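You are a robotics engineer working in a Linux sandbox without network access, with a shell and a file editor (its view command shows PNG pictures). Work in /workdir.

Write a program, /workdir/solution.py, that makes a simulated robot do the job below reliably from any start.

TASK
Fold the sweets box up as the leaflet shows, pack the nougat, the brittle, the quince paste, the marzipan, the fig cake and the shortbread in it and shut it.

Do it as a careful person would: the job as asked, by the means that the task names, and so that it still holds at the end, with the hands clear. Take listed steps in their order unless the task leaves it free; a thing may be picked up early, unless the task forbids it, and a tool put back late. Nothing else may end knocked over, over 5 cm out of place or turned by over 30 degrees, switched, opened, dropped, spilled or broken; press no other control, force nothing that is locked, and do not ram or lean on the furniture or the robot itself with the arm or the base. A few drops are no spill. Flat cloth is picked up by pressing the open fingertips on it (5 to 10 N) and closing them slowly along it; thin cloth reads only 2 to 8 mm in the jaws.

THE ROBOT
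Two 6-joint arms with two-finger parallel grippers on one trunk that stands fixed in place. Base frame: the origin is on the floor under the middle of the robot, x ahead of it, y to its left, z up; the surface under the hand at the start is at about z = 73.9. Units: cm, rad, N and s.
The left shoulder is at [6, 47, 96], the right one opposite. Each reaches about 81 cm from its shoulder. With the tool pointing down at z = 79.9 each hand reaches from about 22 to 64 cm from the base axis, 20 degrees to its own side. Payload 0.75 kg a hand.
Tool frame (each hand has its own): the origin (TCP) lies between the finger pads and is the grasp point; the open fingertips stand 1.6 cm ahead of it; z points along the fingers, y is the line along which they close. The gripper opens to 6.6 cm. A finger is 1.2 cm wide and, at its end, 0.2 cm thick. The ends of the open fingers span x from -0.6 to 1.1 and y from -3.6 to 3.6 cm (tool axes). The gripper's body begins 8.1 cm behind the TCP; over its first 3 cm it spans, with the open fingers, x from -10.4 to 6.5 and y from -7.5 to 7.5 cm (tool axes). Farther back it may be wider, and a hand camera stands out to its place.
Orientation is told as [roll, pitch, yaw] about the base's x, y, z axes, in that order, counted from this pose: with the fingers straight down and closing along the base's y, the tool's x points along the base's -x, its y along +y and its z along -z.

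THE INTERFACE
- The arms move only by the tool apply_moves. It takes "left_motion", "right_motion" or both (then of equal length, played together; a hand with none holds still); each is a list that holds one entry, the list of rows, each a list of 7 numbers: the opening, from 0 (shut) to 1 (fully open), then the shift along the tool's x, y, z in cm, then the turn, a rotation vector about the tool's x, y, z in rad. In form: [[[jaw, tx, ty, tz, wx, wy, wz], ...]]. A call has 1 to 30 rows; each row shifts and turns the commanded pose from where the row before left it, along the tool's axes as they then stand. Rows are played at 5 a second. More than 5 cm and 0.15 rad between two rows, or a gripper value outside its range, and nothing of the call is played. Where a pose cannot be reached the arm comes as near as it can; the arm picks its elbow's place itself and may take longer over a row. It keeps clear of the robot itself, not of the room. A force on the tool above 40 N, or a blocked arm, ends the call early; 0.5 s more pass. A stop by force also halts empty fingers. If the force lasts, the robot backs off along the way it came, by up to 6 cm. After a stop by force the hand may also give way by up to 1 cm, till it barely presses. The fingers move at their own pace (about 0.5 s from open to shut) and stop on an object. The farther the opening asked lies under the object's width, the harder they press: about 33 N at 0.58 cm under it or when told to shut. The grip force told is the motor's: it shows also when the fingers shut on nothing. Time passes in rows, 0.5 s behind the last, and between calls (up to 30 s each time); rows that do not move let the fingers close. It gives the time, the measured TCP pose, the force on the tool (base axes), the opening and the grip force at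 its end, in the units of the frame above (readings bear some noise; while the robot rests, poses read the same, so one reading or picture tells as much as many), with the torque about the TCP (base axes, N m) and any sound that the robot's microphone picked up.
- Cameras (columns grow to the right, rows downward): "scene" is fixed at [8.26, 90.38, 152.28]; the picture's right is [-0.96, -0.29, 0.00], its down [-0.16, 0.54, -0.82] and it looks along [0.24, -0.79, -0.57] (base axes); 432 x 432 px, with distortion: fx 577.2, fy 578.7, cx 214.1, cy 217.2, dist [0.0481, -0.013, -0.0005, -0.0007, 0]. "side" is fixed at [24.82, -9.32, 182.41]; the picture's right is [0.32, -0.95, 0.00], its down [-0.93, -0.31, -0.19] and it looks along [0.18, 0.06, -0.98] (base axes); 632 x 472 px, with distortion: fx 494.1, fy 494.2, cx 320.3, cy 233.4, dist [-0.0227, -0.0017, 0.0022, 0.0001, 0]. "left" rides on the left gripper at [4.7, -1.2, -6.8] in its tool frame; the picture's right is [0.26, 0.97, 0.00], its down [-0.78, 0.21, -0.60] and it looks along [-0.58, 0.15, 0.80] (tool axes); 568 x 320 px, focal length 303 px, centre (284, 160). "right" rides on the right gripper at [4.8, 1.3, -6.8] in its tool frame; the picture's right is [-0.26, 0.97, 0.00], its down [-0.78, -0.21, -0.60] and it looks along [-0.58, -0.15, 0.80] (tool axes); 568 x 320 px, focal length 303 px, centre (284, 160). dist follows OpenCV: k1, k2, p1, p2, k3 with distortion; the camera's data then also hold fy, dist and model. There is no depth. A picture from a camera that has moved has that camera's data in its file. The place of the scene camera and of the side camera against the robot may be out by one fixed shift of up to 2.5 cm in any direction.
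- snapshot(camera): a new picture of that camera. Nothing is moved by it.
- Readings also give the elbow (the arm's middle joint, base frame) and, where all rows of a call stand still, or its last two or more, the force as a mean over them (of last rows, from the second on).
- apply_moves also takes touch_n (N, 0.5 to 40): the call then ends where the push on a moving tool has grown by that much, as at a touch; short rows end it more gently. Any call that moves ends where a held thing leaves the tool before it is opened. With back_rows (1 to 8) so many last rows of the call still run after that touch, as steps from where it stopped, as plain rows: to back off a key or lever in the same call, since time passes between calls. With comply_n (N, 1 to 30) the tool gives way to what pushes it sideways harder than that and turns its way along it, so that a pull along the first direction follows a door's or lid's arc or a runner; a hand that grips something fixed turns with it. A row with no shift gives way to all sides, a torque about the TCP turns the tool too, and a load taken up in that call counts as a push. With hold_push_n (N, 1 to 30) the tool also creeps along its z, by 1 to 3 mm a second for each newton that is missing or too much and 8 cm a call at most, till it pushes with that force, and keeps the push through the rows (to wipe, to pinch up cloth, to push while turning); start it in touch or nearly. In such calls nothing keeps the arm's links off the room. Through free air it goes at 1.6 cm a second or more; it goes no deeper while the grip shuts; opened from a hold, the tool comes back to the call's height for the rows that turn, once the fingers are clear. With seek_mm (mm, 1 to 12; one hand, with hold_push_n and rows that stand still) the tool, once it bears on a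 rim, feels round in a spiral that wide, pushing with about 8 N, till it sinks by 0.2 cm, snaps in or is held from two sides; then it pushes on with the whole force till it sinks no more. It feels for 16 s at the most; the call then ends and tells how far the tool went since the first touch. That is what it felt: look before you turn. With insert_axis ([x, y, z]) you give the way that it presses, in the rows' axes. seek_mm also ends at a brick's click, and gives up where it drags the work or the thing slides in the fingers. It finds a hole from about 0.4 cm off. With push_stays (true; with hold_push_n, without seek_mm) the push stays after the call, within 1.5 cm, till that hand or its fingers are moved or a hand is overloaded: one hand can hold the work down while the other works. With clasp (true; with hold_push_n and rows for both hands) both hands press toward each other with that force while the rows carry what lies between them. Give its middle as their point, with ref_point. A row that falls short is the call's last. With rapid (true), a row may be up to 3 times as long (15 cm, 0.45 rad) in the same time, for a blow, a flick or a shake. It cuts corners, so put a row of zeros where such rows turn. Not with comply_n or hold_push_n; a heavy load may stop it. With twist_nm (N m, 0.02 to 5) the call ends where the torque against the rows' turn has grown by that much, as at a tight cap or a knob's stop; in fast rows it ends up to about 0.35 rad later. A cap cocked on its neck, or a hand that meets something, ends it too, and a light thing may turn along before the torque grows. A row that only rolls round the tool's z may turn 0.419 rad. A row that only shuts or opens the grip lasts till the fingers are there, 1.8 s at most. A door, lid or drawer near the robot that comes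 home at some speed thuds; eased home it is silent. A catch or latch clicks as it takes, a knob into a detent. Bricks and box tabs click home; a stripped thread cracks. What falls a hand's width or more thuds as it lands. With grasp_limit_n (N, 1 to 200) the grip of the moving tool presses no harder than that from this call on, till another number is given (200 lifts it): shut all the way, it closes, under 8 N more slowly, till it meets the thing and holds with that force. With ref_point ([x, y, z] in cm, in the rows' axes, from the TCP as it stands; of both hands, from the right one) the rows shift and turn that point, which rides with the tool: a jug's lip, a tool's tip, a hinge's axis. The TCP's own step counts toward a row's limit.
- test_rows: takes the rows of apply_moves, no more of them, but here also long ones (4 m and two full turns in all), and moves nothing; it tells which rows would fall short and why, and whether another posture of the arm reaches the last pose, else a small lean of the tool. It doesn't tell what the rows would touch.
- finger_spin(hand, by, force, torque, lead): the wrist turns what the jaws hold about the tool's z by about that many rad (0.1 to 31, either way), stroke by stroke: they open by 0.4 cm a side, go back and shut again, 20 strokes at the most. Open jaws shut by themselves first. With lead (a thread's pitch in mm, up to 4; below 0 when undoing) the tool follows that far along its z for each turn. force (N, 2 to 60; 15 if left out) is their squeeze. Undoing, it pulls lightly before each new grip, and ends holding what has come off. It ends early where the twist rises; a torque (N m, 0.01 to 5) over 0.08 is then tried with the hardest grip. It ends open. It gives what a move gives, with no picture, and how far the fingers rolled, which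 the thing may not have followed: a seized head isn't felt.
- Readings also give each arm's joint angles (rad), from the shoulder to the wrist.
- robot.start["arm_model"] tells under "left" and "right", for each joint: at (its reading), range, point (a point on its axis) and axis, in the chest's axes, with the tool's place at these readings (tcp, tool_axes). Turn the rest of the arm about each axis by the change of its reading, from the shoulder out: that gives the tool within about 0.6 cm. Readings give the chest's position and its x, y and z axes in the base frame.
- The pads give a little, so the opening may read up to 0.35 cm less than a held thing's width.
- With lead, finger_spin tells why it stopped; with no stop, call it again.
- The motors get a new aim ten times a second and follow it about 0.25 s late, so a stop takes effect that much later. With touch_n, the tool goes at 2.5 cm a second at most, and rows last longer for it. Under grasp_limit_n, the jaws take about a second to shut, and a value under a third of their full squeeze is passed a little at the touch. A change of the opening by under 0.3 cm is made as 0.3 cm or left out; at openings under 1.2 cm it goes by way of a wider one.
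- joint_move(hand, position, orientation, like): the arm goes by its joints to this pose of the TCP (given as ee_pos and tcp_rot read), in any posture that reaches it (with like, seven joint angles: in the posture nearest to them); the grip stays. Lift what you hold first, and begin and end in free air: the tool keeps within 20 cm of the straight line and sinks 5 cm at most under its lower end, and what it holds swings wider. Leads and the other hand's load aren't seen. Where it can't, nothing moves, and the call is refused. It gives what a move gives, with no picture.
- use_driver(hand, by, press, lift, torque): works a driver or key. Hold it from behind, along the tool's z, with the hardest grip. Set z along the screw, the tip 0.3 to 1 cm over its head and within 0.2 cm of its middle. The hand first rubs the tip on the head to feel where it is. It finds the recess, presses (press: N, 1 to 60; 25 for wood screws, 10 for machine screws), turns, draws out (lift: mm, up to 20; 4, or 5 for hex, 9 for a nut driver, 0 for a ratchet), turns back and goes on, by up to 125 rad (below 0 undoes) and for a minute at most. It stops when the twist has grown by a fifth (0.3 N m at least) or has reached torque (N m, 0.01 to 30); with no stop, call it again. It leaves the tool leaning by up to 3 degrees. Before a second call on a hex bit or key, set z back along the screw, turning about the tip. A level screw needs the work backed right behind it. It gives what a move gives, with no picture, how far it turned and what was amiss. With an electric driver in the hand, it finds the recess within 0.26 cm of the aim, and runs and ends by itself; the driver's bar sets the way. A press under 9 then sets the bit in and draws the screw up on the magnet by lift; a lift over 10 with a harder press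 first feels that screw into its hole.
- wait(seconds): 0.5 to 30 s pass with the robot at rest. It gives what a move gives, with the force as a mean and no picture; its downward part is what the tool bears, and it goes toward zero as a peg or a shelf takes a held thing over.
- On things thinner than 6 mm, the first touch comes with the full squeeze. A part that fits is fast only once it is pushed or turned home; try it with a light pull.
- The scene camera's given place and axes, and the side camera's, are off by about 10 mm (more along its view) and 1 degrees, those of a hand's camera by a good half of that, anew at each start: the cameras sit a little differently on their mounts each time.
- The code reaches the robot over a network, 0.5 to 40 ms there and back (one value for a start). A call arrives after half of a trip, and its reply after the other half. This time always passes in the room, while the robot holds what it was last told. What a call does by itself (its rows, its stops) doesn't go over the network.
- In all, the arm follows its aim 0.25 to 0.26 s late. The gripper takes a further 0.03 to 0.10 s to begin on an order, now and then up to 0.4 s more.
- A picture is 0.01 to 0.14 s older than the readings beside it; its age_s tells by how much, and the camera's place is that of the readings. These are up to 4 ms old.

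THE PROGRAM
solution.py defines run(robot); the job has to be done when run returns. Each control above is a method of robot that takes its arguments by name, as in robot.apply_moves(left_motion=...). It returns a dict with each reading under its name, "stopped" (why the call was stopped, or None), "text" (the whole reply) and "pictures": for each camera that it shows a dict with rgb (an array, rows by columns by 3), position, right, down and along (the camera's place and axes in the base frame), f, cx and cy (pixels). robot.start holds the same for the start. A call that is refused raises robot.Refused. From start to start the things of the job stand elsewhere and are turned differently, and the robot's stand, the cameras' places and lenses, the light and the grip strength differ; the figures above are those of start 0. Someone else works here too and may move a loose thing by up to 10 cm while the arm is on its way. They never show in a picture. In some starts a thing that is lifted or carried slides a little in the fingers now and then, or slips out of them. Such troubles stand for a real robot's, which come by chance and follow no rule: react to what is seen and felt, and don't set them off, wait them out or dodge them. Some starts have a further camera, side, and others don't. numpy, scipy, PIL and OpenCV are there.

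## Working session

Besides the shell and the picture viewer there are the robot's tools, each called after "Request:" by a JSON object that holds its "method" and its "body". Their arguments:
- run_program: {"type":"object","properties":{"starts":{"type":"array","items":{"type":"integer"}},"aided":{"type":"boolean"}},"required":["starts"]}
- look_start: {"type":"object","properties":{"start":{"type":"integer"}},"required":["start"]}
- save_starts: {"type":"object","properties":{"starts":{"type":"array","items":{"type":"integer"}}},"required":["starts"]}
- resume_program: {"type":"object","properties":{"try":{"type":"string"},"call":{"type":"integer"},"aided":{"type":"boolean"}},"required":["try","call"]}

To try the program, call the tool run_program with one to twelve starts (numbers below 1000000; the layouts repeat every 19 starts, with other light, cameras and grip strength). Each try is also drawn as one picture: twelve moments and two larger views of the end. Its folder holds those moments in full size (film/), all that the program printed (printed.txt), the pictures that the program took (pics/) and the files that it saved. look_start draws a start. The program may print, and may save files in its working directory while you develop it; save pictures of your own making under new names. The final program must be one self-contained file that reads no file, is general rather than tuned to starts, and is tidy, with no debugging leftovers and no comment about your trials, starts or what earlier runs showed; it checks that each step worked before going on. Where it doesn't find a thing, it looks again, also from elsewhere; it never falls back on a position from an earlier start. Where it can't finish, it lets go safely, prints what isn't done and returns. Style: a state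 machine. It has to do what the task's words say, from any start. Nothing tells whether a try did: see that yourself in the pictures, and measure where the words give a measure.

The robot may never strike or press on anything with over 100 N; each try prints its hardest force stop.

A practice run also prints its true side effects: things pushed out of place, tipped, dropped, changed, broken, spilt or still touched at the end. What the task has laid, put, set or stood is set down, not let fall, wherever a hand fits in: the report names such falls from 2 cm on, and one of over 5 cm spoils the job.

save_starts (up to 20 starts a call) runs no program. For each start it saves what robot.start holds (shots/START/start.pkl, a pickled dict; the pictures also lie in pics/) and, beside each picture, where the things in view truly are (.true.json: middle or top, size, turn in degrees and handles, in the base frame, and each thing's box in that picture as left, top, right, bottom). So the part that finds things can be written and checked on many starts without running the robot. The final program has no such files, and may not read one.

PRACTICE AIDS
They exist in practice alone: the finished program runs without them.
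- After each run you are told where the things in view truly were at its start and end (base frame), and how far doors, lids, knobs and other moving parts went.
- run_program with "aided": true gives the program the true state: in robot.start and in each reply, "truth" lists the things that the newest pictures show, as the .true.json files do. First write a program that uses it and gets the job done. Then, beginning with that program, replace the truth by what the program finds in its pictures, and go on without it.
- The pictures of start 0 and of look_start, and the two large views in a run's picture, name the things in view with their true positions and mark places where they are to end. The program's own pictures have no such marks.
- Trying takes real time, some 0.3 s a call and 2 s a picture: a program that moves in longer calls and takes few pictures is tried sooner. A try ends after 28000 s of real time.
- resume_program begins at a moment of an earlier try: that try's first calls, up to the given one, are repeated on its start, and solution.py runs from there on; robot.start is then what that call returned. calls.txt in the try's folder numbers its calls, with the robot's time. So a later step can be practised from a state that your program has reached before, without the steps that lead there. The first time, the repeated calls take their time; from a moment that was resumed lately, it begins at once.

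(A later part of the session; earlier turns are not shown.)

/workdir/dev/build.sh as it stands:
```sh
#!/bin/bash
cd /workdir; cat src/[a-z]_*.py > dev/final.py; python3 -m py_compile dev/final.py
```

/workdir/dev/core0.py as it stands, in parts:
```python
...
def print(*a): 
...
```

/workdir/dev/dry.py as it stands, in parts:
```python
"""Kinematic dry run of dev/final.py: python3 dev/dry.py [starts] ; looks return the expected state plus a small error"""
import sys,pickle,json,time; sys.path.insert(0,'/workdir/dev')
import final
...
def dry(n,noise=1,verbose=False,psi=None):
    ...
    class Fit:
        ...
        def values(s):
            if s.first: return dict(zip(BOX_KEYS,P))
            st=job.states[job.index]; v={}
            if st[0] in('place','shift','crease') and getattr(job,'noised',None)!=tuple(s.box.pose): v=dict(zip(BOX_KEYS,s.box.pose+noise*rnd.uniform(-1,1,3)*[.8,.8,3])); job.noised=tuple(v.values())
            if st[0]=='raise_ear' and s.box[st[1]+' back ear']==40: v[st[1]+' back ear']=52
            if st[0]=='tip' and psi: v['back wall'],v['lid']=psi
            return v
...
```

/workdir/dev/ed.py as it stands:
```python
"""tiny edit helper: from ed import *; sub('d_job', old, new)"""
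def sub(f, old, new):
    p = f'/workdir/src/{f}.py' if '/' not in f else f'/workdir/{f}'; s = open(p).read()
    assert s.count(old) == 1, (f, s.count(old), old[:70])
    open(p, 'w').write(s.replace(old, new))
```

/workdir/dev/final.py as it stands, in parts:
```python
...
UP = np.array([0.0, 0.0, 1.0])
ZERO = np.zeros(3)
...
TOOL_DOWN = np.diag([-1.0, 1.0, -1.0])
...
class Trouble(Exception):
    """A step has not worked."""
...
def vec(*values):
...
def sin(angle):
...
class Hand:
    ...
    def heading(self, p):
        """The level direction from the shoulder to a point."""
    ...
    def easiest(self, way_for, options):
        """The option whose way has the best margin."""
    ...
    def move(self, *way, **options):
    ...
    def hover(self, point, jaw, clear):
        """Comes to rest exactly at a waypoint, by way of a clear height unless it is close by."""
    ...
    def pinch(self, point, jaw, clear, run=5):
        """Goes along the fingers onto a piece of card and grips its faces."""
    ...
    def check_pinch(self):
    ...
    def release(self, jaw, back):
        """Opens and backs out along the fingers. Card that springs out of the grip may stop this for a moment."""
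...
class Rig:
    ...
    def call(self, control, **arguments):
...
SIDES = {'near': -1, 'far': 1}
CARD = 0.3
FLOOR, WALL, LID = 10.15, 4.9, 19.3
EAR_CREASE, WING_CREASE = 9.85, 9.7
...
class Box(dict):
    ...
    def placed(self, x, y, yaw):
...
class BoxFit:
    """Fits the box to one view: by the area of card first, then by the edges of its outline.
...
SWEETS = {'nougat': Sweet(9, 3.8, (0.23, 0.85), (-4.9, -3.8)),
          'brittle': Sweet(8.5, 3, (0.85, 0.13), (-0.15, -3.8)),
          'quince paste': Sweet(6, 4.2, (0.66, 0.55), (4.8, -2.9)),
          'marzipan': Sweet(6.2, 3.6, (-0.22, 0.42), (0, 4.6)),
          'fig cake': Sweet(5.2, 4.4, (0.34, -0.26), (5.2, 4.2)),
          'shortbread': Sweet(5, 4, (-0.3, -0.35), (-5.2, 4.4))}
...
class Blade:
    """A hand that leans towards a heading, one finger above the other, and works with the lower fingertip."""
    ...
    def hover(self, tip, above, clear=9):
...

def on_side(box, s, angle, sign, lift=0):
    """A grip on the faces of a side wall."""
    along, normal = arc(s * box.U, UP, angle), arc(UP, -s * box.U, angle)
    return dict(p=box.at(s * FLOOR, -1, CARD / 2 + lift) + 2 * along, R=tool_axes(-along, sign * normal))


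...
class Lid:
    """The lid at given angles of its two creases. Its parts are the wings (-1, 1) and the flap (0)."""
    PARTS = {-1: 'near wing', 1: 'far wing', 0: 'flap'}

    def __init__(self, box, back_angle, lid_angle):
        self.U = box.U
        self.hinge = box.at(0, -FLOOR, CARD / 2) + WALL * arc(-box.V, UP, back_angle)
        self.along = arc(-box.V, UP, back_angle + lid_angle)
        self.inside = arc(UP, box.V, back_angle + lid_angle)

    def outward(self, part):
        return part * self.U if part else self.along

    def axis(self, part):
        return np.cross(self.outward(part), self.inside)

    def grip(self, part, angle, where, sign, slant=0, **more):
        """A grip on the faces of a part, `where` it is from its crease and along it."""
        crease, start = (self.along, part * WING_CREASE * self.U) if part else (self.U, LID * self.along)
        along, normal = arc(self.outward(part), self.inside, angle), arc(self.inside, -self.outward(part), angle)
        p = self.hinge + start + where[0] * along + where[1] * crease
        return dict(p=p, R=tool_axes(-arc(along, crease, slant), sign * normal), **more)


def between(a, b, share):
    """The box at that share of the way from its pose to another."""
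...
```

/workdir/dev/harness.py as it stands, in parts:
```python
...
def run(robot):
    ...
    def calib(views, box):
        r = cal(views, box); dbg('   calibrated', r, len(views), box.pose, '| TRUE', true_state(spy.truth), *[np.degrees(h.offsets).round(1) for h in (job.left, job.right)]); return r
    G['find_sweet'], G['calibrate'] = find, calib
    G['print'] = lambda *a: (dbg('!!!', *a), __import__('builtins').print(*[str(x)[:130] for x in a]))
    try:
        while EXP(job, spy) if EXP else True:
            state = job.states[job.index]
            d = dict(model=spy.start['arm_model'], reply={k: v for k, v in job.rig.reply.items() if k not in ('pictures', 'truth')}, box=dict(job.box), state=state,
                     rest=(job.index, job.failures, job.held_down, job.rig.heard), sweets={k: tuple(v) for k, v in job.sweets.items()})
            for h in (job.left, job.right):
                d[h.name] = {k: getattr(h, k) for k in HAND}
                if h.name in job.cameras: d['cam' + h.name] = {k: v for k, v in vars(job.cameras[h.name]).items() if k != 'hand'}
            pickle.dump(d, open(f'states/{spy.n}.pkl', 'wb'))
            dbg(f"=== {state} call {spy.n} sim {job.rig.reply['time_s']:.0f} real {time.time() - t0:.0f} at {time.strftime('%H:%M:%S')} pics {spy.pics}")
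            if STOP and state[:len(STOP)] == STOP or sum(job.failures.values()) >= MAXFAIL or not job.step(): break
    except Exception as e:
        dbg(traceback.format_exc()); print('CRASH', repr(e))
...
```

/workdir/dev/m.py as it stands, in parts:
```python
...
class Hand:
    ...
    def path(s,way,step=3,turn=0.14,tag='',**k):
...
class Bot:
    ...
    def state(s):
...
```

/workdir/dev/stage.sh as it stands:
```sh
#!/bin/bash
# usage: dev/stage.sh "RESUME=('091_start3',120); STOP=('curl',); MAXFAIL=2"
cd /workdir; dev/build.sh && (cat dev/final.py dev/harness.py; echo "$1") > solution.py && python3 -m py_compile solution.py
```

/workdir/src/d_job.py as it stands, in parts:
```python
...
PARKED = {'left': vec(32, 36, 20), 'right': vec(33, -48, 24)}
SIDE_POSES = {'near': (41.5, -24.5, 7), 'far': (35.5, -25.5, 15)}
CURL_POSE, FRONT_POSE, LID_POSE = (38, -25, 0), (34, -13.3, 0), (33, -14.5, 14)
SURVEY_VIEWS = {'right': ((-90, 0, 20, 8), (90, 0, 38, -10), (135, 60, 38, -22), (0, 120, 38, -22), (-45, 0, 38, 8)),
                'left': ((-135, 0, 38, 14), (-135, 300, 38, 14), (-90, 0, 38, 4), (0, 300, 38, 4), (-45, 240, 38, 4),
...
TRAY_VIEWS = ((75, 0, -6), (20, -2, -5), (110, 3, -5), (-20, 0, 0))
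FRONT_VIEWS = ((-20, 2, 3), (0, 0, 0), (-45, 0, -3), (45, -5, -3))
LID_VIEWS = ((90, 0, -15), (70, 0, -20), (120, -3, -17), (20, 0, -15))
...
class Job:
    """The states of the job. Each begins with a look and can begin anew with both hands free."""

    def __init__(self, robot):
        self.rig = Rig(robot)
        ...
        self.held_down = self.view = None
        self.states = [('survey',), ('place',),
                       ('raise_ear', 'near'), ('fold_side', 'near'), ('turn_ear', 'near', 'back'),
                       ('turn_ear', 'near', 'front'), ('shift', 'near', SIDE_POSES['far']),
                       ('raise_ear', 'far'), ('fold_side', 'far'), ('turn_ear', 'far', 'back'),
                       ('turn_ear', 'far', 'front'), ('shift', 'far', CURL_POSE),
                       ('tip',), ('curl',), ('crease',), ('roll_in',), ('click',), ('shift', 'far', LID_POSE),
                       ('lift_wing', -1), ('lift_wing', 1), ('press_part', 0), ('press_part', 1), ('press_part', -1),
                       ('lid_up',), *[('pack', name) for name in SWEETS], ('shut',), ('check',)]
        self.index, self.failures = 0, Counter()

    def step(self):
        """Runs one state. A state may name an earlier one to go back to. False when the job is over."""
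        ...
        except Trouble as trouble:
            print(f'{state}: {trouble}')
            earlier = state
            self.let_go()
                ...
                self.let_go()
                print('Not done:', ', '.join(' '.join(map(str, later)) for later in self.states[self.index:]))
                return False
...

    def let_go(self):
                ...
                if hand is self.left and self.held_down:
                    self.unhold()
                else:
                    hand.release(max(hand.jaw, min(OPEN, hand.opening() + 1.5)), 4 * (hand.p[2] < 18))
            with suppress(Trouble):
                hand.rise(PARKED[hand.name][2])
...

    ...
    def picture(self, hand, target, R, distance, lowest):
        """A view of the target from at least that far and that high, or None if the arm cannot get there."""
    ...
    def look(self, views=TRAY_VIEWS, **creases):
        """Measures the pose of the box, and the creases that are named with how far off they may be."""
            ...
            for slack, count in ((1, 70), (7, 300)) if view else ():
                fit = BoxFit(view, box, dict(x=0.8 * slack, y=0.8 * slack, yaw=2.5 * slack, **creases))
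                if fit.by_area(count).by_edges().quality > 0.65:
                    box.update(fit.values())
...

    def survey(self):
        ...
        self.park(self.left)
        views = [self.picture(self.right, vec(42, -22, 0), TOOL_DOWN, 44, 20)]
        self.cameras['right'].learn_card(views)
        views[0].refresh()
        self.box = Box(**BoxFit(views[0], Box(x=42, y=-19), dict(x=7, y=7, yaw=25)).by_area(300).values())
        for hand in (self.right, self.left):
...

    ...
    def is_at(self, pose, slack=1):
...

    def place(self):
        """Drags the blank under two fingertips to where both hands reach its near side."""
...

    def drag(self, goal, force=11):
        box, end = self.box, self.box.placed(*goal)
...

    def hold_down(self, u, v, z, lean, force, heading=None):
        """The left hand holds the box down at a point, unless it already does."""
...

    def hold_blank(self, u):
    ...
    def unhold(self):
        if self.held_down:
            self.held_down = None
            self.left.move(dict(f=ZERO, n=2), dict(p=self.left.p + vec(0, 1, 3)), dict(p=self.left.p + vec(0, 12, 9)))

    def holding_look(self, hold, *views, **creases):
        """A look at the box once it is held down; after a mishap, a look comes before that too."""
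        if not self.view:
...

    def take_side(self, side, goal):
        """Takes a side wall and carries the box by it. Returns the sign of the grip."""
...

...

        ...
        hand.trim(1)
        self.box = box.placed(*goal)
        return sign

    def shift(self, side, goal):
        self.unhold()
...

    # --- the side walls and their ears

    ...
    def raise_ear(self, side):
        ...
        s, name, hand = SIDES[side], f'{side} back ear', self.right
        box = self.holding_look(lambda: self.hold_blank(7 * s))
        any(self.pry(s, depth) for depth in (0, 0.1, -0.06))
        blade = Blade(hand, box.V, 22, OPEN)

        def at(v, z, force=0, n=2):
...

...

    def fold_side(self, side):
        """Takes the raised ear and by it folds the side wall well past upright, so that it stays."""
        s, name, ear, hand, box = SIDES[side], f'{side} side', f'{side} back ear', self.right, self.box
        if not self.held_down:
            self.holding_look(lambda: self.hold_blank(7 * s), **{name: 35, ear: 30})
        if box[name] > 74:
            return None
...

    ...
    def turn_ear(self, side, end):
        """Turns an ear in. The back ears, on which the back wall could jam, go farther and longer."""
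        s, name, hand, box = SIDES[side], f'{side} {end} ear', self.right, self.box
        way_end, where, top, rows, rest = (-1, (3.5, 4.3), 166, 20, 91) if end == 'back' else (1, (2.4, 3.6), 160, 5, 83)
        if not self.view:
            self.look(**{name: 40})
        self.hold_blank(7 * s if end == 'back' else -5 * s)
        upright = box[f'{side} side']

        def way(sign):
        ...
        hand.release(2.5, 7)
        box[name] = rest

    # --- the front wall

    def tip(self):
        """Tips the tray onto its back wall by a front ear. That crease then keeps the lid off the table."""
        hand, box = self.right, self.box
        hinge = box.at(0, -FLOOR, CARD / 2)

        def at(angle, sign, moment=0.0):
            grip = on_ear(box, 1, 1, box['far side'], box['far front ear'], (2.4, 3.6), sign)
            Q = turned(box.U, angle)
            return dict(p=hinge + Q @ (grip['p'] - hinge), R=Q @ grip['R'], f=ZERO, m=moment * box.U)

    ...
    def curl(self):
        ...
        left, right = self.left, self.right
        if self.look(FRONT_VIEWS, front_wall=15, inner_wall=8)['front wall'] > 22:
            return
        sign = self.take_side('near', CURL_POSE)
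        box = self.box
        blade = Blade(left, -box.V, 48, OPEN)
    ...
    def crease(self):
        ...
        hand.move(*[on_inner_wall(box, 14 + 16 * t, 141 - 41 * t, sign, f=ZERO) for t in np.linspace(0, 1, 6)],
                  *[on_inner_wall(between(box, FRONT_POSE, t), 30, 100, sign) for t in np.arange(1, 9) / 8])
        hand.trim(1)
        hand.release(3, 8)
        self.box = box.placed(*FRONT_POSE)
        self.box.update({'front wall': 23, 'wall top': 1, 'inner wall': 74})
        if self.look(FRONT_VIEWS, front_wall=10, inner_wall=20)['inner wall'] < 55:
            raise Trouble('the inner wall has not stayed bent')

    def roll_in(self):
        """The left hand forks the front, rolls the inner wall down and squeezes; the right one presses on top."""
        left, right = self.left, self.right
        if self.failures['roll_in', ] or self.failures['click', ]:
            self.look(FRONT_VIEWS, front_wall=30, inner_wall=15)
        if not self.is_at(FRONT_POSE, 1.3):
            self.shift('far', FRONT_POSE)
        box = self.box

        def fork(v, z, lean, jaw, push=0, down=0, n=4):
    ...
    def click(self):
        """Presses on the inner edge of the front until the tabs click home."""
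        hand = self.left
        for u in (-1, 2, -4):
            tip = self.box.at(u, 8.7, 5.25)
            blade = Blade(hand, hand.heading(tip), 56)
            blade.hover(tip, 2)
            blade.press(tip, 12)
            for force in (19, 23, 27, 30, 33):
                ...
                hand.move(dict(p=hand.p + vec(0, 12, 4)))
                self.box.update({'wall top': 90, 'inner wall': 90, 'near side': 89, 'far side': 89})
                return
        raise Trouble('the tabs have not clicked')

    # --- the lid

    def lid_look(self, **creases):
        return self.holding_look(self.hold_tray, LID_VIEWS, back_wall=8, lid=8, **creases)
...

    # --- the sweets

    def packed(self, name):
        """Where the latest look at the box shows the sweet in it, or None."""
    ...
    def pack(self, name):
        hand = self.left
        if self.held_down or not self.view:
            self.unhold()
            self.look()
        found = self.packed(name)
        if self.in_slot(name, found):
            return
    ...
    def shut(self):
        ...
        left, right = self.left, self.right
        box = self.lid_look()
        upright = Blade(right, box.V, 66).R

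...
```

```bash
cd /workdir/dev; cp ../src/d_job.py /tmp/d_job_before_ctx10.py; cat > /tmp/e1.py <<'E'
import sys; sys.path.insert(0,'/workdir/dev')
from ed import *
F='d_job'
sub(F,"""SIDE_POSES = {'near': (41.5, -24.5, 7), 'far': (35.5, -25.5, 15)}
CURL_POSE, FRONT_POSE, LID_POSE = (38, -25, 0), (34, -13.3, 0), (33, -14.5, 14)
""","""STATIONS = {'near side': (41.5, -24.5, 7), 'far side': (35.5, -25.5, 15), 'curling': (38, -25, 0),
            'front': (34, -13.3, 0), 'lid': (33, -14.5, 14)}
""")
sub(F,'''    """The states of the job. Each begins with a look and can begin anew with both hands free."""
''','''    """The states of the job. Each ends with a look at its work, and can begin anew with both hands free."""
''')
s=open('/workdir/src/d_job.py').read()
a=s.index("        self.states = [('survey',)"); b=s.index("        self.index, self.failures = 0, Counter()")
s=s[:a]+"""        self.states = [('survey',),
                       ('bring', 'near side'), ('raise_ear', 'near'), ('fold_side', 'near'),
                       ('turn_ear', 'near', 'back'), ('turn_ear', 'near', 'front'),
                       ('bring', 'far side'), ('raise_ear', 'far'), ('fold_side', 'far'),
                       ('turn_ear', 'far', 'back'), ('turn_ear', 'far', 'front'),
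                       ('bring', 'curling'), ('tip',), ('curl',), ('crease',),
                       ('bring', 'front'), ('roll_in',), ('click',),
                       ('bring', 'lid'), ('raise_lid', 'flat'), ('lift_wing', 'near wing'), ('lift_wing', 'far wing'),
                       ('press', 'flap'), ('press', 'far wing'), ('press', 'near wing'), ('raise_lid', 'folded'),
                       *[('pack', name) for name in SWEETS], ('shut',), ('check',)]
"""+s[b:]
open('/workdir/src/d_job.py','w').write(s)
sub(F,"""            print(f'{state}: {trouble}')
""","""            print(f"{' '.join(state)}: {trouble}")
""")
sub(F,"""', '.join(' '.join(map(str, later)) for later in self.states[self.index:]))""","""', '.join(' '.join(later) for later in self.states[self.index:]))""")
sub(F,"""                fit = BoxFit(view, box, dict(x=0.8 * slack, y=0.8 * slack, yaw=2.5 * slack, **creases))
""","""                spreads = {name: spread * min(2, slack) for name, spread in creases.items()}
                fit = BoxFit(view, box, dict(x=0.8 * slack, y=0.8 * slack, yaw=2.5 * slack, **spreads))
""")
sub(F,"""        views = [self.picture(self.right, vec(42, -22, 0), TOOL_DOWN, 44, 20)]
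""","""        views = [self.picture(self.right, vec(42, -22, 0), TOOL_DOWN, 44, 20)]
        if not views[0]:
            raise Trouble('the hand cannot get over the table')
""")
s=open('/workdir/src/d_job.py').read()
a=s.index("    def place(self):"); b=s.index("    def drag(self, goal")
s=s[:a]+'''    def bring(self, station, slack=1):
        """Moves the box to where the hands reach the work: by a side wall, or dragged while it is flat."""
        goal = STATIONS[station]
        if not self.view:
            self.look()
        for _ in range(3):
            if self.is_at(goal, slack):
                return
            self.unhold()
            side = next((side for side in ('far', 'near') if self.box[f'{side} side'] > 70), None)
            if side:
                self.take_side(side, goal)
                self.right.release(4, 7)
            else:
                self.drag(goal)
                self.left.move(dict(p=self.left.p + vec(0, 10, 2)))
            self.look()
        if not self.is_at(goal, slack):
            raise Trouble('the box does not stay where it is put')

    def begin(self, views=TRAY_VIEWS, hold=None, **creases):
        """The box as a state finds it: seen afresh after a mishap, at its station, and held down if asked for."""
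        if not self.view:
            self.look(views, **creases)
        self.bring(next(state[1] for state in self.states[self.index::-1] if state[0] == 'bring'), 2.5)
        if hold and hold != self.held_down:
            pose = self.box.pose
            self.hold_down(hold)
            self.look(views)
            if not self.is_at(pose, 2):
                raise Trouble('the box has moved')
        return self.box

'''+s[b:]
a=s.index("    def hold_down(self"); b=s.index("    def take_side(self")
s=s[:a]+'''    def hold_down(self, hold):
        self.unhold()
        tip = self.box.at(*hold.place)
        blade = Blade(self.left, -self.box.V if hold.square else self.left.heading(tip), hold.lean)
        blade.hover(tip, 2.5, 9 if hold.square else 12)
        blade.press(tip, 12)
        self.held_down = hold

    def unhold(self):
        if self.held_down:
            self.held_down, p = None, self.left.p
            self.left.move(dict(f=ZERO, n=2), dict(p=p + vec(0, 1, 4)), dict(p=p + vec(0, 12, 10)))

'''+s[b:]
a=s.index("    def shift(self"); b=s.index("    # --- the side walls")
s=s[:a]+s[b:]
open('/workdir/src/d_job.py','w').write(s)
sub('c_grips','''def on_side(box''','''Hold = namedtuple('Hold', 'place lean square')
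FLOOR_HOLD, FRONT_HOLD = Hold((0, 2, CARD), 30, False), Hold((0, 8.8, 5.25), 56, False)


def blank_hold(u):
    """Where and how the left hand holds the flat inner wall down; `square` is to the box, else it is along the arm."""
    return Hold((u, 18.5, CARD), 42, True)


def on_side(box''')
sub(F,"box = self.holding_look(lambda: self.hold_blank(7 * s))\n","box = self.begin(hold=blank_hold(7 * s))\n")
sub(F,"""        s, name, ear, hand, box = SIDES[side], f'{side} side', f'{side} back ear', self.right, self.box
        if not self.held_down:
            self.holding_look(lambda: self.hold_blank(7 * s), **{name: 35, ear: 30})
""","""        s, name, ear, hand = SIDES[side], f'{side} side', f'{side} back ear', self.right
        box = self.begin(hold=blank_hold(7 * s), **{name: 35, ear: 30})
""")
sub(F,"""        s, name, hand, box = SIDES[side], f'{side} {end} ear', self.right, self.box
        way_end, where, top, rows, rest = (-1, (3.5, 4.3), 166, 20, 91) if end == 'back' else (1, (2.4, 3.6), 160, 5, 83)
        if not self.view:
            self.look(**{name: 40})
        self.hold_blank(7 * s if end == 'back' else -5 * s)
        upright = box[f'{side} side']
""","""        s, name, hand = SIDES[side], f'{side} {end} ear', self.right
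        way_end, where, top, rows, rest = EAR_TURNS[end]
        box = self.begin(hold=blank_hold(7 * s if end == 'back' else -5 * s), **{name: 40})
        upright = box[f'{side} side']
""")
sub(F,"""        box[name] = rest

""","""        box[name] = rest
        if self.look(**{name: 25})[name] < 45:
            raise Trouble('the ear has not stayed turned in')
        box[name] = rest

""")
sub(F,"""SURVEY_VIEWS = {""","""EAR_TURNS = {'back': (-1, (3.5, 4.3), 166, 20, 91), 'front': (1, (2.4, 3.6), 160, 5, 83)}
LID_SWINGS = {'flat': ((30, 72), (25, 12)), 'folded': ((70, 18), (19, 13))}
SURVEY_VIEWS = {""")
sub(F,"""        hand, box = self.right, self.box
        hinge = box.at(0, -FLOOR, CARD / 2)
""","""        self.unhold()
        hand, box = self.right, self.begin()
        hinge = box.at(0, -FLOOR, CARD / 2)
""")
sub(F,"""        if self.look(FRONT_VIEWS, front_wall=15, inner_wall=8)['front wall'] > 22:
            return
        sign = self.take_side('near', CURL_POSE)
""","""        if self.begin(FRONT_VIEWS, front_wall=15, inner_wall=8)['front wall'] > 22:
            return
        sign = self.take_side('near', STATIONS['curling'])
""")
sub(F,"""        hand, box = self.right, self.box
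        if self.failures['crease', ]:
            self.look(FRONT_VIEWS, front_wall=15, inner_wall=35)
        if box['inner wall'] > 55:
            return
        front = box['front wall']
""","""        hand, goal = self.right, STATIONS['front']
        box = self.begin(FRONT_VIEWS, front_wall=15, inner_wall=35)
        if box['inner wall'] > 55:
            return None
        if box['front wall'] < 15:
            return 'curl',
        front = box['front wall']
""")
sub(F,"between(box, FRONT_POSE, t)","between(box, goal, t)")
sub(F,"self.box = box.placed(*FRONT_POSE)","self.box = box.placed(*goal)")
sub(F,"""            raise Trouble('the inner wall has not stayed bent')
""","""            raise Trouble('the inner wall has not stayed bent')
        return None
""")
sub(F,"""        if self.failures['roll_in', ] or self.failures['click', ]:
            self.look(FRONT_VIEWS, front_wall=30, inner_wall=15)
        if not self.is_at(FRONT_POSE, 1.3):
            self.shift('far', FRONT_POSE)
        box = self.box
""","""        box = self.begin(FRONT_VIEWS, front_wall=30, inner_wall=15)
        if box['front wall'] > 78:
            return
""")
sub(F,"""        hand = self.left
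        for u in (-1, 2, -4):
""","""        hand = self.left
        if self.begin(FRONT_VIEWS, front_wall=30)['front wall'] < 78:
            self.box.update({'wall top': 25, 'inner wall': 76})
            return 'roll_in',
        for u in (-1, 2, -4):
""")
sub(F,"""'near side': 89, 'far side': 89})
                return
""","""'near side': 89, 'far side': 89})
                self.view = None
                return None
""")
s=open('/workdir/src/d_job.py').read()
a=s.index("    def lid_look(self"); b=s.index("    # --- the sweets")
s=s[:a]+'''    def lid_slope(self):
        return self.box['back wall'] + self.box['lid']

    def lid_clearance(self):
        return 9 + (LID + WALL) * sin(self.lid_slope())

    def raise_lid(self, stage):
        """Swings the lid up by its flap, so that it stays high enough for a hand to get at it."""
        hand, (top, rest) = self.right, LID_SWINGS[stage]
        box = self.begin(LID_VIEWS, FLOOR_HOLD, back_wall=10, lid=12)
        now = vec(box['back wall'], box['lid'], box['flap'])
        top, rest = vec(*top, min(62, box['flap'])), vec(*rest, box['flap'])

        def swing(option, a, b, count):
            return [Lid(box, *at[:2]).grip('flap', at[2], (2.3, 0), *option) for at in np.linspace(a, b, count)]

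        option = hand.easiest(lambda option: swing(option, now, top, 13), [(1, 0), (-1, 0), (1, -20), (-1, -20)])
        way = swing(option, now, top, 13)
        hand.pinch(way[0], 3.5 if box['flap'] else 5, self.lid_clearance() + 3, 4 if box['flap'] else 5)
        hand.move(*way[1:], dict(n=10))
        hand.check_pinch()
        hand.move(*swing(option, top, rest, 7)[1:])
        hand.release(3.5, 6)
        box.update({'back wall': 24, 'lid': 16} if stage == 'flat' else {'back wall': 10, 'lid': 18})
        self.look(LID_VIEWS, back_wall=10, lid=10)
        if self.lid_slope() < 18:
            raise Trouble('the lid has not stayed up')

    def lift_wing(self, part):
        """Takes a wing of the raised lid from its end and bends it up."""
        hand = self.right
        box = self.begin(LID_VIEWS, FLOOR_HOLD, back_wall=10, lid=12, **{part: 30})
        if box[part] > 45:
            return None
        if self.lid_slope() < 18:
            return 'raise_lid', 'flat'
        lid = Lid(box, box['back wall'], box['lid'])

        def way(option):
            return [lid.grip(part, a, (1.4, 14.5), *option, m=lid.axis(part) * 0.4 * min(1, a / 60))
                    for a in np.linspace(max(0, box[part]), 126, 12)]

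        option = hand.easiest(way, [(sign, slant) for sign in (1, -1) for slant in (62, 70, 78, 86)])
        hand.pinch(way(option)[0], 5, self.lid_clearance(), 5.5)
        hand.move(*way(option)[1:], dict(n=5))
        hand.check_pinch()
        hand.move(*[lid.grip(part, a, (1.4, 14.5), *option, f=ZERO) for a in np.linspace(118, 68, 6)])
        hand.release(3, 6)
        box[part] = 64
        if self.look(LID_VIEWS, back_wall=8, lid=8, **{part: 20})[part] < 40:
            raise Trouble('the wing has not stayed up')
        return None

    def press(self, part):
        """Lays the lid on the table and presses a wing or the flap nearly flat on it, so that it stays upright."""
        hand = self.right
        box = self.begin(LID_VIEWS, FLOOR_HOLD, back_wall=10, lid=12, **{part: 30})
        flat, where = Lid(box, 0, 0), (2.8, {'flap': 0, 'far wing': 9.5, 'near wing': 11}[part])

        def way(sign):
            down = [Lid(box, box['back wall'] * (1 - t), box['lid'] * (1 - t))
                    .grip(part, box[part] + min(1, 1.3 * t) * (79 - box[part]), where, sign) for t in np.linspace(0, 1, 7)]
            return down + [flat.grip(part, a, where, sign, f=-max(0, a / 10 - 8) * UP,
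                                     m=flat.axis(part) * (a - 79) / 240) for a in np.linspace(85, 139, 9)]

        def pressing(angle, force, n=1):
            return dict(p=flat.grip(part, angle, where, sign)['p'], f=-force * UP, n=n)

        sign = hand.easiest(way, (1, -1))
        hand.pinch(way(sign)[0], 4 if box[part] > 30 else 5, self.lid_clearance() + 3, 4)
        hand.move(*way(sign)[1:])
        hand.check_pinch()
        hand.move(pressing(146, 8), pressing(154, 10), pressing(160, 12), pressing(163, 12, 2), grasp_limit_n=9)
        for force in (17, 22):
            if hand.pose()[0][2] > 0.85 and hand.force()[2] < 24:
                hand.move(pressing(163, force, 2))
        self.rig.call('wait', seconds=5)
        hand.move(pressing(150, 6, 2), *[flat.grip(part, a, where, sign, f=ZERO) for a in np.linspace(132, 92, 6)],
                  grasp_limit_n=200)
        hand.release(2.5, 6)
        box.update({part: 84 if part == 'flap' else 92, 'back wall': 2, 'lid': 0})
        if self.look(LID_VIEWS, back_wall=6, lid=6, **{part: 12})[part] < 68:
            raise Trouble(f'the {part} has not stayed upright')

'''+s[b:]
open('/workdir/src/d_job.py','w').write(s)
sub(F,"""        if self.held_down or not self.view:
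            self.unhold()
            self.look()
        found = self.packed(name)
""","""        if self.held_down:
            self.unhold()
            self.view = None
        self.begin()
        found = self.packed(name)
""")
sub(F,"        box = self.lid_look()\n","        box = self.begin(LID_VIEWS, FRONT_HOLD, back_wall=10, lid=12)\n")
G='c_grips'
sub(G,'''    """The lid at given angles of its two creases. Its parts are the wings (-1, 1) and the flap (0)."""
    PARTS = {-1: 'near wing', 1: 'far wing', 0: 'flap'}
''','''    """The lid at given angles of its two creases."""
    PARTS = {'near wing': -1, 'far wing': 1, 'flap': 0}
''')
sub(G,"return part * self.U if part else self.along","return self.PARTS[part] * self.U if self.PARTS[part] else self.along")
sub(G,"""        crease, start = (self.along, part * WING_CREASE * self.U) if part else (self.U, LID * self.along)
""","""        crease, reach = (self.along, WING_CREASE) if self.PARTS[part] else (self.U, LID)
""")
sub(G,"p = self.hinge + start + where[0]","p = self.hinge + reach * self.outward(part) + where[0]")
sub('dev/dry.py',"if st[0] in('place','shift','crease')","if st[0] in('bring','crease')")
E
python3 /tmp/e1.py && ./build.sh && python3 dry.py 3 && python3 dry.py 0 8 11 14 17
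```

```text
('survey',) 31 s 14 pics 0.1 cpu
('bring', 'near side') 19 s 2 pics 0.2 cpu
('raise_ear', 'near') 48 s 2 pics 0.3 cpu
('fold_side', 'near') 25 s 1 pics 0.2 cpu
('turn_ear', 'near', 'back') 23 s 1 pics 0.2 cpu
('turn_ear', 'near', 'front') 29 s 2 pics 0.2 cpu
('bring', 'far side') 15 s 1 pics 0.1 cpu
('raise_ear', 'far') 48 s 2 pics 0.3 cpu
('fold_side', 'far') 25 s 1 pics 0.2 cpu
('turn_ear', 'far', 'back') 23 s 1 pics 0.2 cpu
('turn_ear', 'far', 'front') 29 s 2 pics 0.2 cpu
('bring', 'curling') 15 s 1 pics 0.1 cpu
('tip',) 20 s 1 pics 0.2 cpu
('curl',) 33 s 1 pics 0.2 cpu
('crease',) 24 s 1 pics 0.2 cpu
('bring', 'front') 0 s 0 pics 0.0 cpu
('roll_in',) 44 s 1 pics 0.3 cpu
('click',) 14 s 0 pics 0.1 cpu
('bring', 'lid') 15 s 2 pics 0.1 cpu
('raise_lid', 'flat') 26 s 2 pics 0.2 cpu
('lift_wing', 'near wing') 20 s 1 pics 0.2 cpu
('lift_wing', 'far wing') 20 s 1 pics 0.2 cpu
('press', 'flap') 23 s 1 pics 0.1 cpu
('press', 'far wing') 23 s 1 pics 0.1 cpu
('press', 'near wing') 23 s 1 pics 0.1 cpu
('raise_lid', 'folded') 18 s 1 pics 0.1 cpu
('pack', 'nougat') 26 s 5 pics 0.4 cpu
('pack', 'brittle') 20 s 3 pics 0.4 cpu
('pack', 'quince paste') 20 s 3 pics 0.3 cpu
('pack', 'marzipan') 21 s 3 pics 0.2 cpu
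('pack', 'fig cake') 19 s 3 pics 0.2 cpu
('pack', 'shortbread') 20 s 3 pics 0.2 cpu
('shut',) 36 s 1 pics 0.2 cpu
('check',) 4 s 1 pics 0.0 cpu
3 [ 37. -13.   0.] sim 798 calls 489 pics 66
   0 nougat leans [24, 33]
   0 marzipan leans [24, 12]
0 [ 50. -20.   0.] sim 790 calls 484 pics 65
   8 nougat leans [30, 39]
   8 brittle leans [30, 42]
   8 fig cake leans [33, 18]
   8 shortbread leans [21, 12]
8 [ 38. -15. -24.] sim 798 calls 489 pics 66
   11 fig cake leans [30, 18]
11 [ 43. -22. -13.] sim 796 calls 489 pics 66
14 [ 40. -16.   3.] sim 797 calls 489 pics 66
   17 nougat leans [24, 36]
   17 brittle leans [21, 39]
17 [ 41. -15.   1.] sim 795 calls 489 pics 66
```

```bash
cd /workdir/dev; python3 - <<'E'
from ed import *
sub('d_job',"hand.pinch(way[0], 3.5 if box['flap'] else 5, self.lid_clearance() + 3, 4 if box['flap'] else 5)","hand.pinch(way[0], 5 if stage == 'flat' else 3.5, self.lid_clearance() + 3, 4.5)")
sub('dev/harness.py',"job.failures, job.held_down, job.rig.heard), sweets","job.failures, job.held_down and tuple(job.held_down), job.rig.heard), sweets")
E
cd ..; dev/stage.sh "MAXFAIL=5"
```

```text
(no output)
```

Request:
{"method": "run_program", "body": {"starts": [3,5,9,12], "aided": true}}

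```text
start 3: the program ran to its end; ended at 819 s after 551 calls; force stops 2, the hardest at 45 N; side effects: none; picture: runs/099_start3/film.png
truly, at the start (base frame, cm): sweets box middle [36.7, -13.3, 74.0], turned 180.0 degrees; nougat middle [32.1, 12.3, 74.8], turned 1.0 degrees; sweets box inside top [36.7, -13.5, 74.2], turned 180.0 degrees; brittle middle [31.9, 22.7, 74.8], turned 2.0 degrees; quince paste middle [42.2, 12.4, 74.8], turned 9.0 degrees; marzipan middle [42.3, 19.7, 74.8], turned 23.0 degrees; fig cake middle [57.0, 9.4, 74.8], turned -31.0 degrees; shortbread middle [53.8, 22.6, 74.8], turned 1.0 degrees; sweets box left side middle [49.3, -13.3, 74.0], turned to 0.0 degrees (shut 90.0, open 0.0); sweets box front wall middle [36.7, -0.7, 74.0], turned to -0.0 degrees (shut 90.0, open 0.0); sweets box back wall middle [36.6, -25.9, 74.0], turned to -0.0 degrees (shut 90.0, open 0.0); sweets box wall top middle [36.7, 2.1, 74.0], turned to -0.0 degrees (shut 90.0, open 0.0); sweets box left front ear middle [49.3, -0.6, 74.0], turned to -0.0 degrees (shut 90.0, open 0.0); sweets box right side middle [24.1, -13.3, 74.0], turned to 0.0 degrees (shut 90.0, open 0.0); sweets box left back ear middle [49.2, -25.9, 74.0], turned to 0.0 degrees (shut 90.0, open 0.0); sweets box inner wall middle [36.7, 4.8, 74.0], turned to 0.0 degrees (shut 90.0, open 0.0)
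truly, at the end (base frame, cm): sweets box middle [33.2, -14.3, 74.0], turned -166.0 degrees; nougat middle [32.1, 12.3, 74.8], turned 1.0 degrees; sweets box inside top [33.3, -14.5, 74.2], turned -166.0 degrees; brittle middle [31.9, 22.7, 74.8], turned 2.0 degrees; quince paste middle [42.2, 12.4, 74.8], turned 9.0 degrees; marzipan middle [42.3, 19.7, 74.8], turned 23.0 degrees; fig cake middle [57.0, 9.4, 74.8], turned -31.0 degrees; shortbread middle [53.8, 22.6, 74.8], turned 1.0 degrees; sweets box wall top middle [30.8, -4.8, 79.0], turned to 87.2 degrees (shut 90.0, open 0.0); sweets box front wall middle [30.7, -4.4, 76.5], turned to 89.4 degrees (shut 90.0, open 0.0); sweets box inner wall middle [30.9, -5.1, 76.6], turned to 92.0 degrees (shut 90.0, open 0.0); sweets box left front ear middle [37.9, -3.0, 76.6], turned to 89.6 degrees (shut 90.0, open 0.0); sweets box right front ear middle [23.8, -6.5, 76.6], turned to 89.6 degrees (shut 90.0, open 0.0); sweets box left lid wing middle [49.7, -36.0, 76.1], turned to 61.0 degrees (shut 90.0, open 0.0); sweets box left side middle [43.1, -11.8, 76.5], turned to 89.0 degrees (shut 90.0, open 0.0); sweets box lid middle [39.2, -38.2, 74.4], turned to -10.1 degrees (shut 90.0, open 0.0)
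truly, parts that move: sweets box left side turns from 90 (shut) to 0 (open) degrees: 0 at the start, 0 to 135.7 on the way, 89 at the end; sweets box front wall turns from 90 (shut) to 0 (open) degrees: -0 at the start, -1.3 to 90.7 on the way, 89.4 at the end; sweets box back wall turns from 90 (shut) to 0 (open) degrees: -0 at the start, -2.2 to 27.6 on the way, 23.9 at the end; sweets box wall top turns from 90 (shut) to 0 (open) degrees: -0 at the start, -0.2 to 87.2 on the way, 87.2 at the end; sweets box left front ear turns from 90 (shut) to 0 (open) degrees: -0 at the start, -1.9 to 152 on the way, 89.6 at the end; sweets box right side turns from 90 (shut) to 0 (open) degrees: 0 at the start, 0 to 136 on the way, 89 at the end; sweets box left back ear turns from 90 (shut) to 0 (open) degrees: 0 at the start, 0 to 162 on the way, 91.8 at the end; sweets box inner wall turns from 90 (shut) to 0 (open) degrees: 0 at the start, 0 to 128.7 on the way, 92 at the end
roll_in: apply_moves ended early: stopped in row 1 (right hand): the force on the tool passed its limit at 45 N (the readings are 
roll_in: apply_moves ended early: stopped in row 1 (right hand): the force on the tool passed its limit at 44 N (the readings are 
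roll_in: the box does not look as it should
press far wing: the right hand does not hold the card

start 5: the program ran to its end; ended at 402 s after 283 calls; force stops 0; side effects: none; picture: runs/099_start5/film.png
truly, at the start (base frame, cm): sweets box middle [47.1, -24.2, 74.0], turned 159.0 degrees; nougat middle [37.5, 4.8, 74.8], turned -3.0 degrees; sweets box inside top [47.0, -24.4, 74.2], turned 159.0 degrees; brittle middle [39.5, 14.3, 74.8], turned -22.0 degrees; quince paste middle [49.0, 2.0, 74.8], turned -13.0 degrees; marzipan middle [49.0, 9.7, 74.8], turned -10.0 degrees; fig cake middle [57.2, 6.5, 74.8], turned -11.0 degrees; shortbread middle [57.0, 18.2, 74.8], turned 21.0 degrees; sweets box right front ear middle [39.7, -7.8, 74.0], turned to -0.0 degrees (shut 90.0, open 0.0); sweets box right side middle [35.3, -19.8, 74.0], turned to 0.0 degrees (shut 90.0, open 0.0); sweets box right back ear middle [30.9, -31.6, 74.0], turned to 0.0 degrees (shut 90.0, open 0.0); sweets box front wall middle [51.5, -12.4, 74.0], turned to -0.0 degrees (shut 90.0, open 0.0); sweets box inner wall middle [53.4, -7.2, 74.0], turned to 0.0 degrees (shut 90.0, open 0.0); sweets box wall top middle [52.5, -9.8, 74.0], turned to -0.0 degrees (shut 90.0, open 0.0); sweets box back wall middle [42.7, -36.0, 74.0], turned to -0.0 degrees (shut 90.0, open 0.0); sweets box left side middle [58.9, -28.6, 74.0], turned to 0.0 degrees (shut 90.0, open 0.0)
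truly, at the end (base frame, cm): sweets box middle [35.7, -24.9, 74.1], turned -163.0 degrees; nougat middle [37.5, 4.8, 74.8], turned -3.0 degrees; sweets box inside top [35.8, -25.0, 74.2], turned -163.0 degrees; brittle middle [39.5, 14.3, 74.8], turned -22.0 degrees; quince paste middle [49.0, 2.0, 74.8], turned -13.0 degrees; marzipan middle [49.0, 9.7, 74.8], turned -10.0 degrees; fig cake middle [57.2, 6.5, 74.8], turned -11.0 degrees; shortbread middle [57.0, 18.2, 74.8], turned 21.0 degrees; sweets box inner wall middle [30.3, -7.5, 74.0], turned to 0.0 degrees (shut 90.0, open 0.0); sweets box right front ear middle [25.3, -17.4, 77.0], turned to 82.3 degrees (shut 90.0, open 0.0); sweets box wall top middle [31.1, -10.1, 74.1], turned to -0.0 degrees (shut 90.0, open 0.0); sweets box front wall middle [32.0, -12.8, 74.1], turned to 0.0 degrees (shut 90.0, open 0.0); sweets box right back ear middle [31.1, -36.5, 77.0], turned to 91.6 degrees (shut 90.0, open 0.0); sweets box left front ear middle [42.1, -9.5, 76.4], turned to -0.8 degrees (shut 90.0, open 0.0); sweets box right lid wing middle [32.1, -52.2, 74.1], turned to 0.2 degrees (shut 90.0, open 0.0); sweets box back wall middle [39.5, -36.9, 74.0], turned to 0.0 degrees (shut 90.0, open 0.0)
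truly, parts that move: sweets box right front ear turns from 90 (shut) to 0 (open) degrees: -0 at the start, -1.4 to 153.1 on the way, 82.3 at the end; sweets box right side turns from 90 (shut) to 0 (open) degrees: 0 at the start, 0 to 134.2 on the way, 78.4 at the end; sweets box right back ear turns from 90 (shut) to 0 (open) degrees: 0 at the start, -1.7 to 162.5 on the way, 91.6 at the end; sweets box front wall turns from 90 (shut) to 0 (open) degrees: -0 at the start, -1.3 to 0.8 on the way, 0 at the end; sweets box inner wall turns from 90 (shut) to 0 (open) degrees: 0 at the start, 0 to 1.6 on the way, 0 at the end; sweets box wall top turns from 90 (shut) to 0 (open) degrees: -0 at the start, -0.2 to 1.1 on the way, -0 at the end; sweets box back wall turns from 90 (shut) to 0 (open) degrees: -0 at the start, -4 to 0.3 on the way, 0 at the end; sweets box left side turns from 90 (shut) to 0 (open) degrees: 0 at the start, 0 to 134.9 on the way, 78.8 at the end
bring near side: the box does not stay where it is put
turn_ear far front: apply_moves ended early: out of reach
turn_ear far front: apply_moves ended early: out of reach
turn_ear far front: apply_moves ended early: out of reach
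turn_ear far front: apply_moves ended early: out of reach
Not done: turn_ear far front, bring curling, tip, curl, crease, bring front, roll_in, click, bring lid, raise_lid flat, lift_wing near wing,

start 9: the program ran to its end; ended at 799 s after 515 calls; force stops 0; side effects: none; picture: runs/099_start9/film.png
truly, at the start (base frame, cm): sweets box middle [41.0, -16.4, 74.0], turned -148.0 degrees; nougat middle [29.5, 9.2, 74.8], turned -5.0 degrees; sweets box inside top [41.1, -16.6, 74.2], turned -148.0 degrees; brittle middle [31.8, 23.9, 74.8], turned 0.0 degrees; quince paste middle [40.7, 10.9, 74.8], turned -8.0 degrees; marzipan middle [41.4, 21.5, 74.8], turned 0.0 degrees; fig cake middle [53.0, 8.3, 74.8], turned -25.0 degrees; shortbread middle [49.1, 17.0, 74.8], turned 14.0 degrees; sweets box right front ear middle [23.6, -12.2, 74.0], turned to -0.0 degrees (shut 90.0, open 0.0); sweets box front wall middle [34.3, -5.7, 74.0], turned to -0.0 degrees (shut 90.0, open 0.0); sweets box wall top middle [32.9, -3.3, 74.0], turned to -0.0 degrees (shut 90.0, open 0.0); sweets box inner wall middle [31.4, -1.0, 74.0], turned to 0.0 degrees (shut 90.0, open 0.0); sweets box right side middle [30.2, -23.1, 74.0], turned to 0.0 degrees (shut 90.0, open 0.0); sweets box left front ear middle [45.0, 1.0, 74.0], turned to -0.0 degrees (shut 90.0, open 0.0); sweets box left side middle [51.7, -9.8, 74.0], turned to 0.0 degrees (shut 90.0, open 0.0); sweets box right back ear middle [36.9, -33.7, 74.0], turned to 0.0 degrees (shut 90.0, open 0.0)
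truly, at the end (base frame, cm): sweets box middle [32.9, -14.8, 74.0], turned -167.0 degrees; nougat middle [29.5, 9.2, 74.8], turned -5.0 degrees; sweets box inside top [32.9, -15.0, 74.2], turned -167.0 degrees; brittle middle [31.8, 23.9, 74.8], turned 0.0 degrees; quince paste middle [40.7, 10.9, 74.8], turned -8.0 degrees; marzipan middle [41.4, 21.5, 74.8], turned 0.0 degrees; fig cake middle [53.0, 8.3, 74.8], turned -25.0 degrees; shortbread middle [49.1, 17.0, 74.8], turned 14.0 degrees; sweets box wall top middle [30.7, -5.2, 78.9], turned to 90.6 degrees (shut 90.0, open 0.0); sweets box front wall middle [30.6, -4.9, 76.5], turned to 89.4 degrees (shut 90.0, open 0.0); sweets box inner wall middle [30.8, -5.6, 76.5], turned to 88.5 degrees (shut 90.0, open 0.0); sweets box left front ear middle [37.8, -3.6, 76.5], turned to 89.6 degrees (shut 90.0, open 0.0); sweets box right front ear middle [23.6, -6.9, 76.5], turned to 89.6 degrees (shut 90.0, open 0.0); sweets box right lid wing middle [28.1, -41.7, 75.9], turned to 62.2 degrees (shut 90.0, open 0.0); sweets box left side middle [42.8, -12.6, 76.5], turned to 89.2 degrees (shut 90.0, open 0.0); sweets box right side middle [23.0, -17.1, 76.5], turned to 89.3 degrees (shut 90.0, open 0.0)
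truly, parts that move: sweets box right front ear turns from 90 (shut) to 0 (open) degrees: -0 at the start, -1 to 153.4 on the way, 89.6 at the end; sweets box front wall turns from 90 (shut) to 0 (open) degrees: -0 at the start, -1.8 to 91.1 on the way, 89.4 at the end; sweets box wall top turns from 90 (shut) to 0 (open) degrees: -0 at the start, -0.2 to 91.2 on the way, 90.6 at the end; sweets box inner wall turns from 90 (shut) to 0 (open) degrees: 0 at the start, 0 to 123.8 on the way, 88.5 at the end; sweets box right side turns from 90 (shut) to 0 (open) degrees: 0 at the start, 0 to 135 on the way, 89.3 at the end; sweets box left front ear turns from 90 (shut) to 0 (open) degrees: -0 at the start, -0.4 to 152.8 on the way, 89.6 at the end; sweets box left side turns from 90 (shut) to 0 (open) degrees: 0 at the start, 0 to 134.4 on the way, 89.2 at the end; sweets box right back ear turns from 90 (shut) to 0 (open) degrees: 0 at the start, -0.1 to 163.4 on the way, 92.4 at the end
roll_in: the front has sprung open
press near wing: joint_move was refused: it found no way there; nothing moved
press near wing: apply_moves ended early: out of reach
press near wing: apply_moves ended early: out of reach

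start 12: the program ran to its end; ended at 577 s after 388 calls; force stops 4, the hardest at 40 N; side effects: none; picture: runs/099_start12/film.png
truly, at the start (base frame, cm): sweets box middle [35.3, -22.0, 74.0], turned 168.0 degrees; nougat middle [31.8, 4.2, 74.8], turned -17.0 degrees; sweets box inside top [35.3, -22.2, 74.2], turned 168.0 degrees; brittle middle [30.3, 18.0, 74.8], turned 17.0 degrees; quince paste middle [42.4, 8.6, 74.8], turned 9.0 degrees; marzipan middle [41.8, 17.3, 74.8], turned 0.0 degrees; fig cake middle [51.1, 8.3, 74.8], turned -20.0 degrees; shortbread middle [48.4, 24.9, 74.8], turned 25.0 degrees; sweets box front wall middle [37.9, -9.6, 74.0], turned to -0.0 degrees (shut 90.0, open 0.0); sweets box wall top middle [38.5, -6.9, 74.0], turned to -0.0 degrees (shut 90.0, open 0.0); sweets box right front ear middle [25.6, -6.9, 74.0], turned to -0.0 degrees (shut 90.0, open 0.0); sweets box inner wall middle [39.1, -4.2, 74.0], turned to 0.0 degrees (shut 90.0, open 0.0); sweets box right side middle [23.0, -19.4, 74.0], turned to 0.0 degrees (shut 90.0, open 0.0); sweets box left front ear middle [50.3, -12.1, 74.0], turned to -0.0 degrees (shut 90.0, open 0.0); sweets box left side middle [47.7, -24.6, 74.0], turned to 0.0 degrees (shut 90.0, open 0.0); sweets box back wall middle [32.7, -34.4, 74.0], turned to -0.0 degrees (shut 90.0, open 0.0)
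truly, at the end (base frame, cm): sweets box middle [35.4, -6.6, 74.0], turned -172.0 degrees; nougat middle [27.6, 9.9, 74.8], turned -17.0 degrees; sweets box inside top [35.4, -6.8, 74.2], turned -172.0 degrees; brittle middle [30.3, 18.0, 74.8], turned 17.0 degrees; quince paste middle [42.4, 8.6, 74.8], turned 9.0 degrees; marzipan middle [41.8, 17.3, 74.8], turned 0.0 degrees; fig cake middle [51.1, 8.3, 74.8], turned -20.0 degrees; shortbread middle [48.4, 24.9, 74.8], turned 25.0 degrees; sweets box inner wall middle [33.9, 4.3, 79.4], turned to 72.2 degrees (shut 90.0, open 0.0); sweets box wall top middle [33.6, 6.5, 78.2], turned to 35.0 degrees (shut 90.0, open 0.0); sweets box right front ear middle [26.3, 2.4, 77.0], turned to 82.7 degrees (shut 90.0, open 0.0); sweets box front wall middle [33.8, 4.9, 76.0], turned to 51.5 degrees (shut 90.0, open 0.0); sweets box left front ear middle [41.7, 4.6, 77.0], turned to 81.0 degrees (shut 90.0, open 0.0); sweets box right side middle [24.9, -8.1, 76.5], turned to 79.6 degrees (shut 90.0, open 0.0); sweets box left side middle [45.9, -5.2, 76.5], turned to 79.2 degrees (shut 90.0, open 0.0); sweets box right back ear middle [28.9, -17.3, 77.0], turned to 92.2 degrees (shut 90.0, open 0.0)
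truly, parts that move: sweets box front wall turns from 90 (shut) to 0 (open) degrees: -0 at the start, -1.8 to 90.9 on the way, 51.5 at the end; sweets box wall top turns from 90 (shut) to 0 (open) degrees: -0 at the start, -0.2 to 64.3 on the way, 35 at the end; sweets box right front ear turns from 90 (shut) to 0 (open) degrees: -0 at the start, -2.3 to 153.1 on the way, 82.7 at the end; sweets box inner wall turns from 90 (shut) to 0 (open) degrees: 0 at the start, 0 to 126.1 on the way, 72.2 at the end; sweets box right side turns from 90 (shut) to 0 (open) degrees: 0 at the start, 0 to 136 on the way, 79.6 at the end; sweets box left front ear turns from 90 (shut) to 0 (open) degrees: -0 at the start, -1.1 to 149.9 on the way, 81 at the end; sweets box left side turns from 90 (shut) to 0 (open) degrees: 0 at the start, 0 to 135.1 on the way, 79.2 at the end; sweets box back wall turns from 90 (shut) to 0 (open) degrees: -0 at the start, -1.2 to 27.2 on the way, 25 at the end
roll_in: apply_moves ended early: stopped in row 1 (right hand): the force on the tool passed its limit at 40 N (the readings are 
roll_in: apply_moves ended early: stopped in row 1 (right hand): the force on the tool passed its limit at 40 N (the readings are 
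roll_in: joint_move ended early: stopped (right hand): the arm was blocked (hand on the other arm); the commanded pose is now the 
roll_in: joint_move ended early: stopped (right hand): the arm was blocked (hand on the other arm); the commanded pose is now the 
Not done: roll_in, click, bring lid, raise_lid flat, lift_wing near wing, lift_wing far wing, press flap, press far wing, press near wing, r
```

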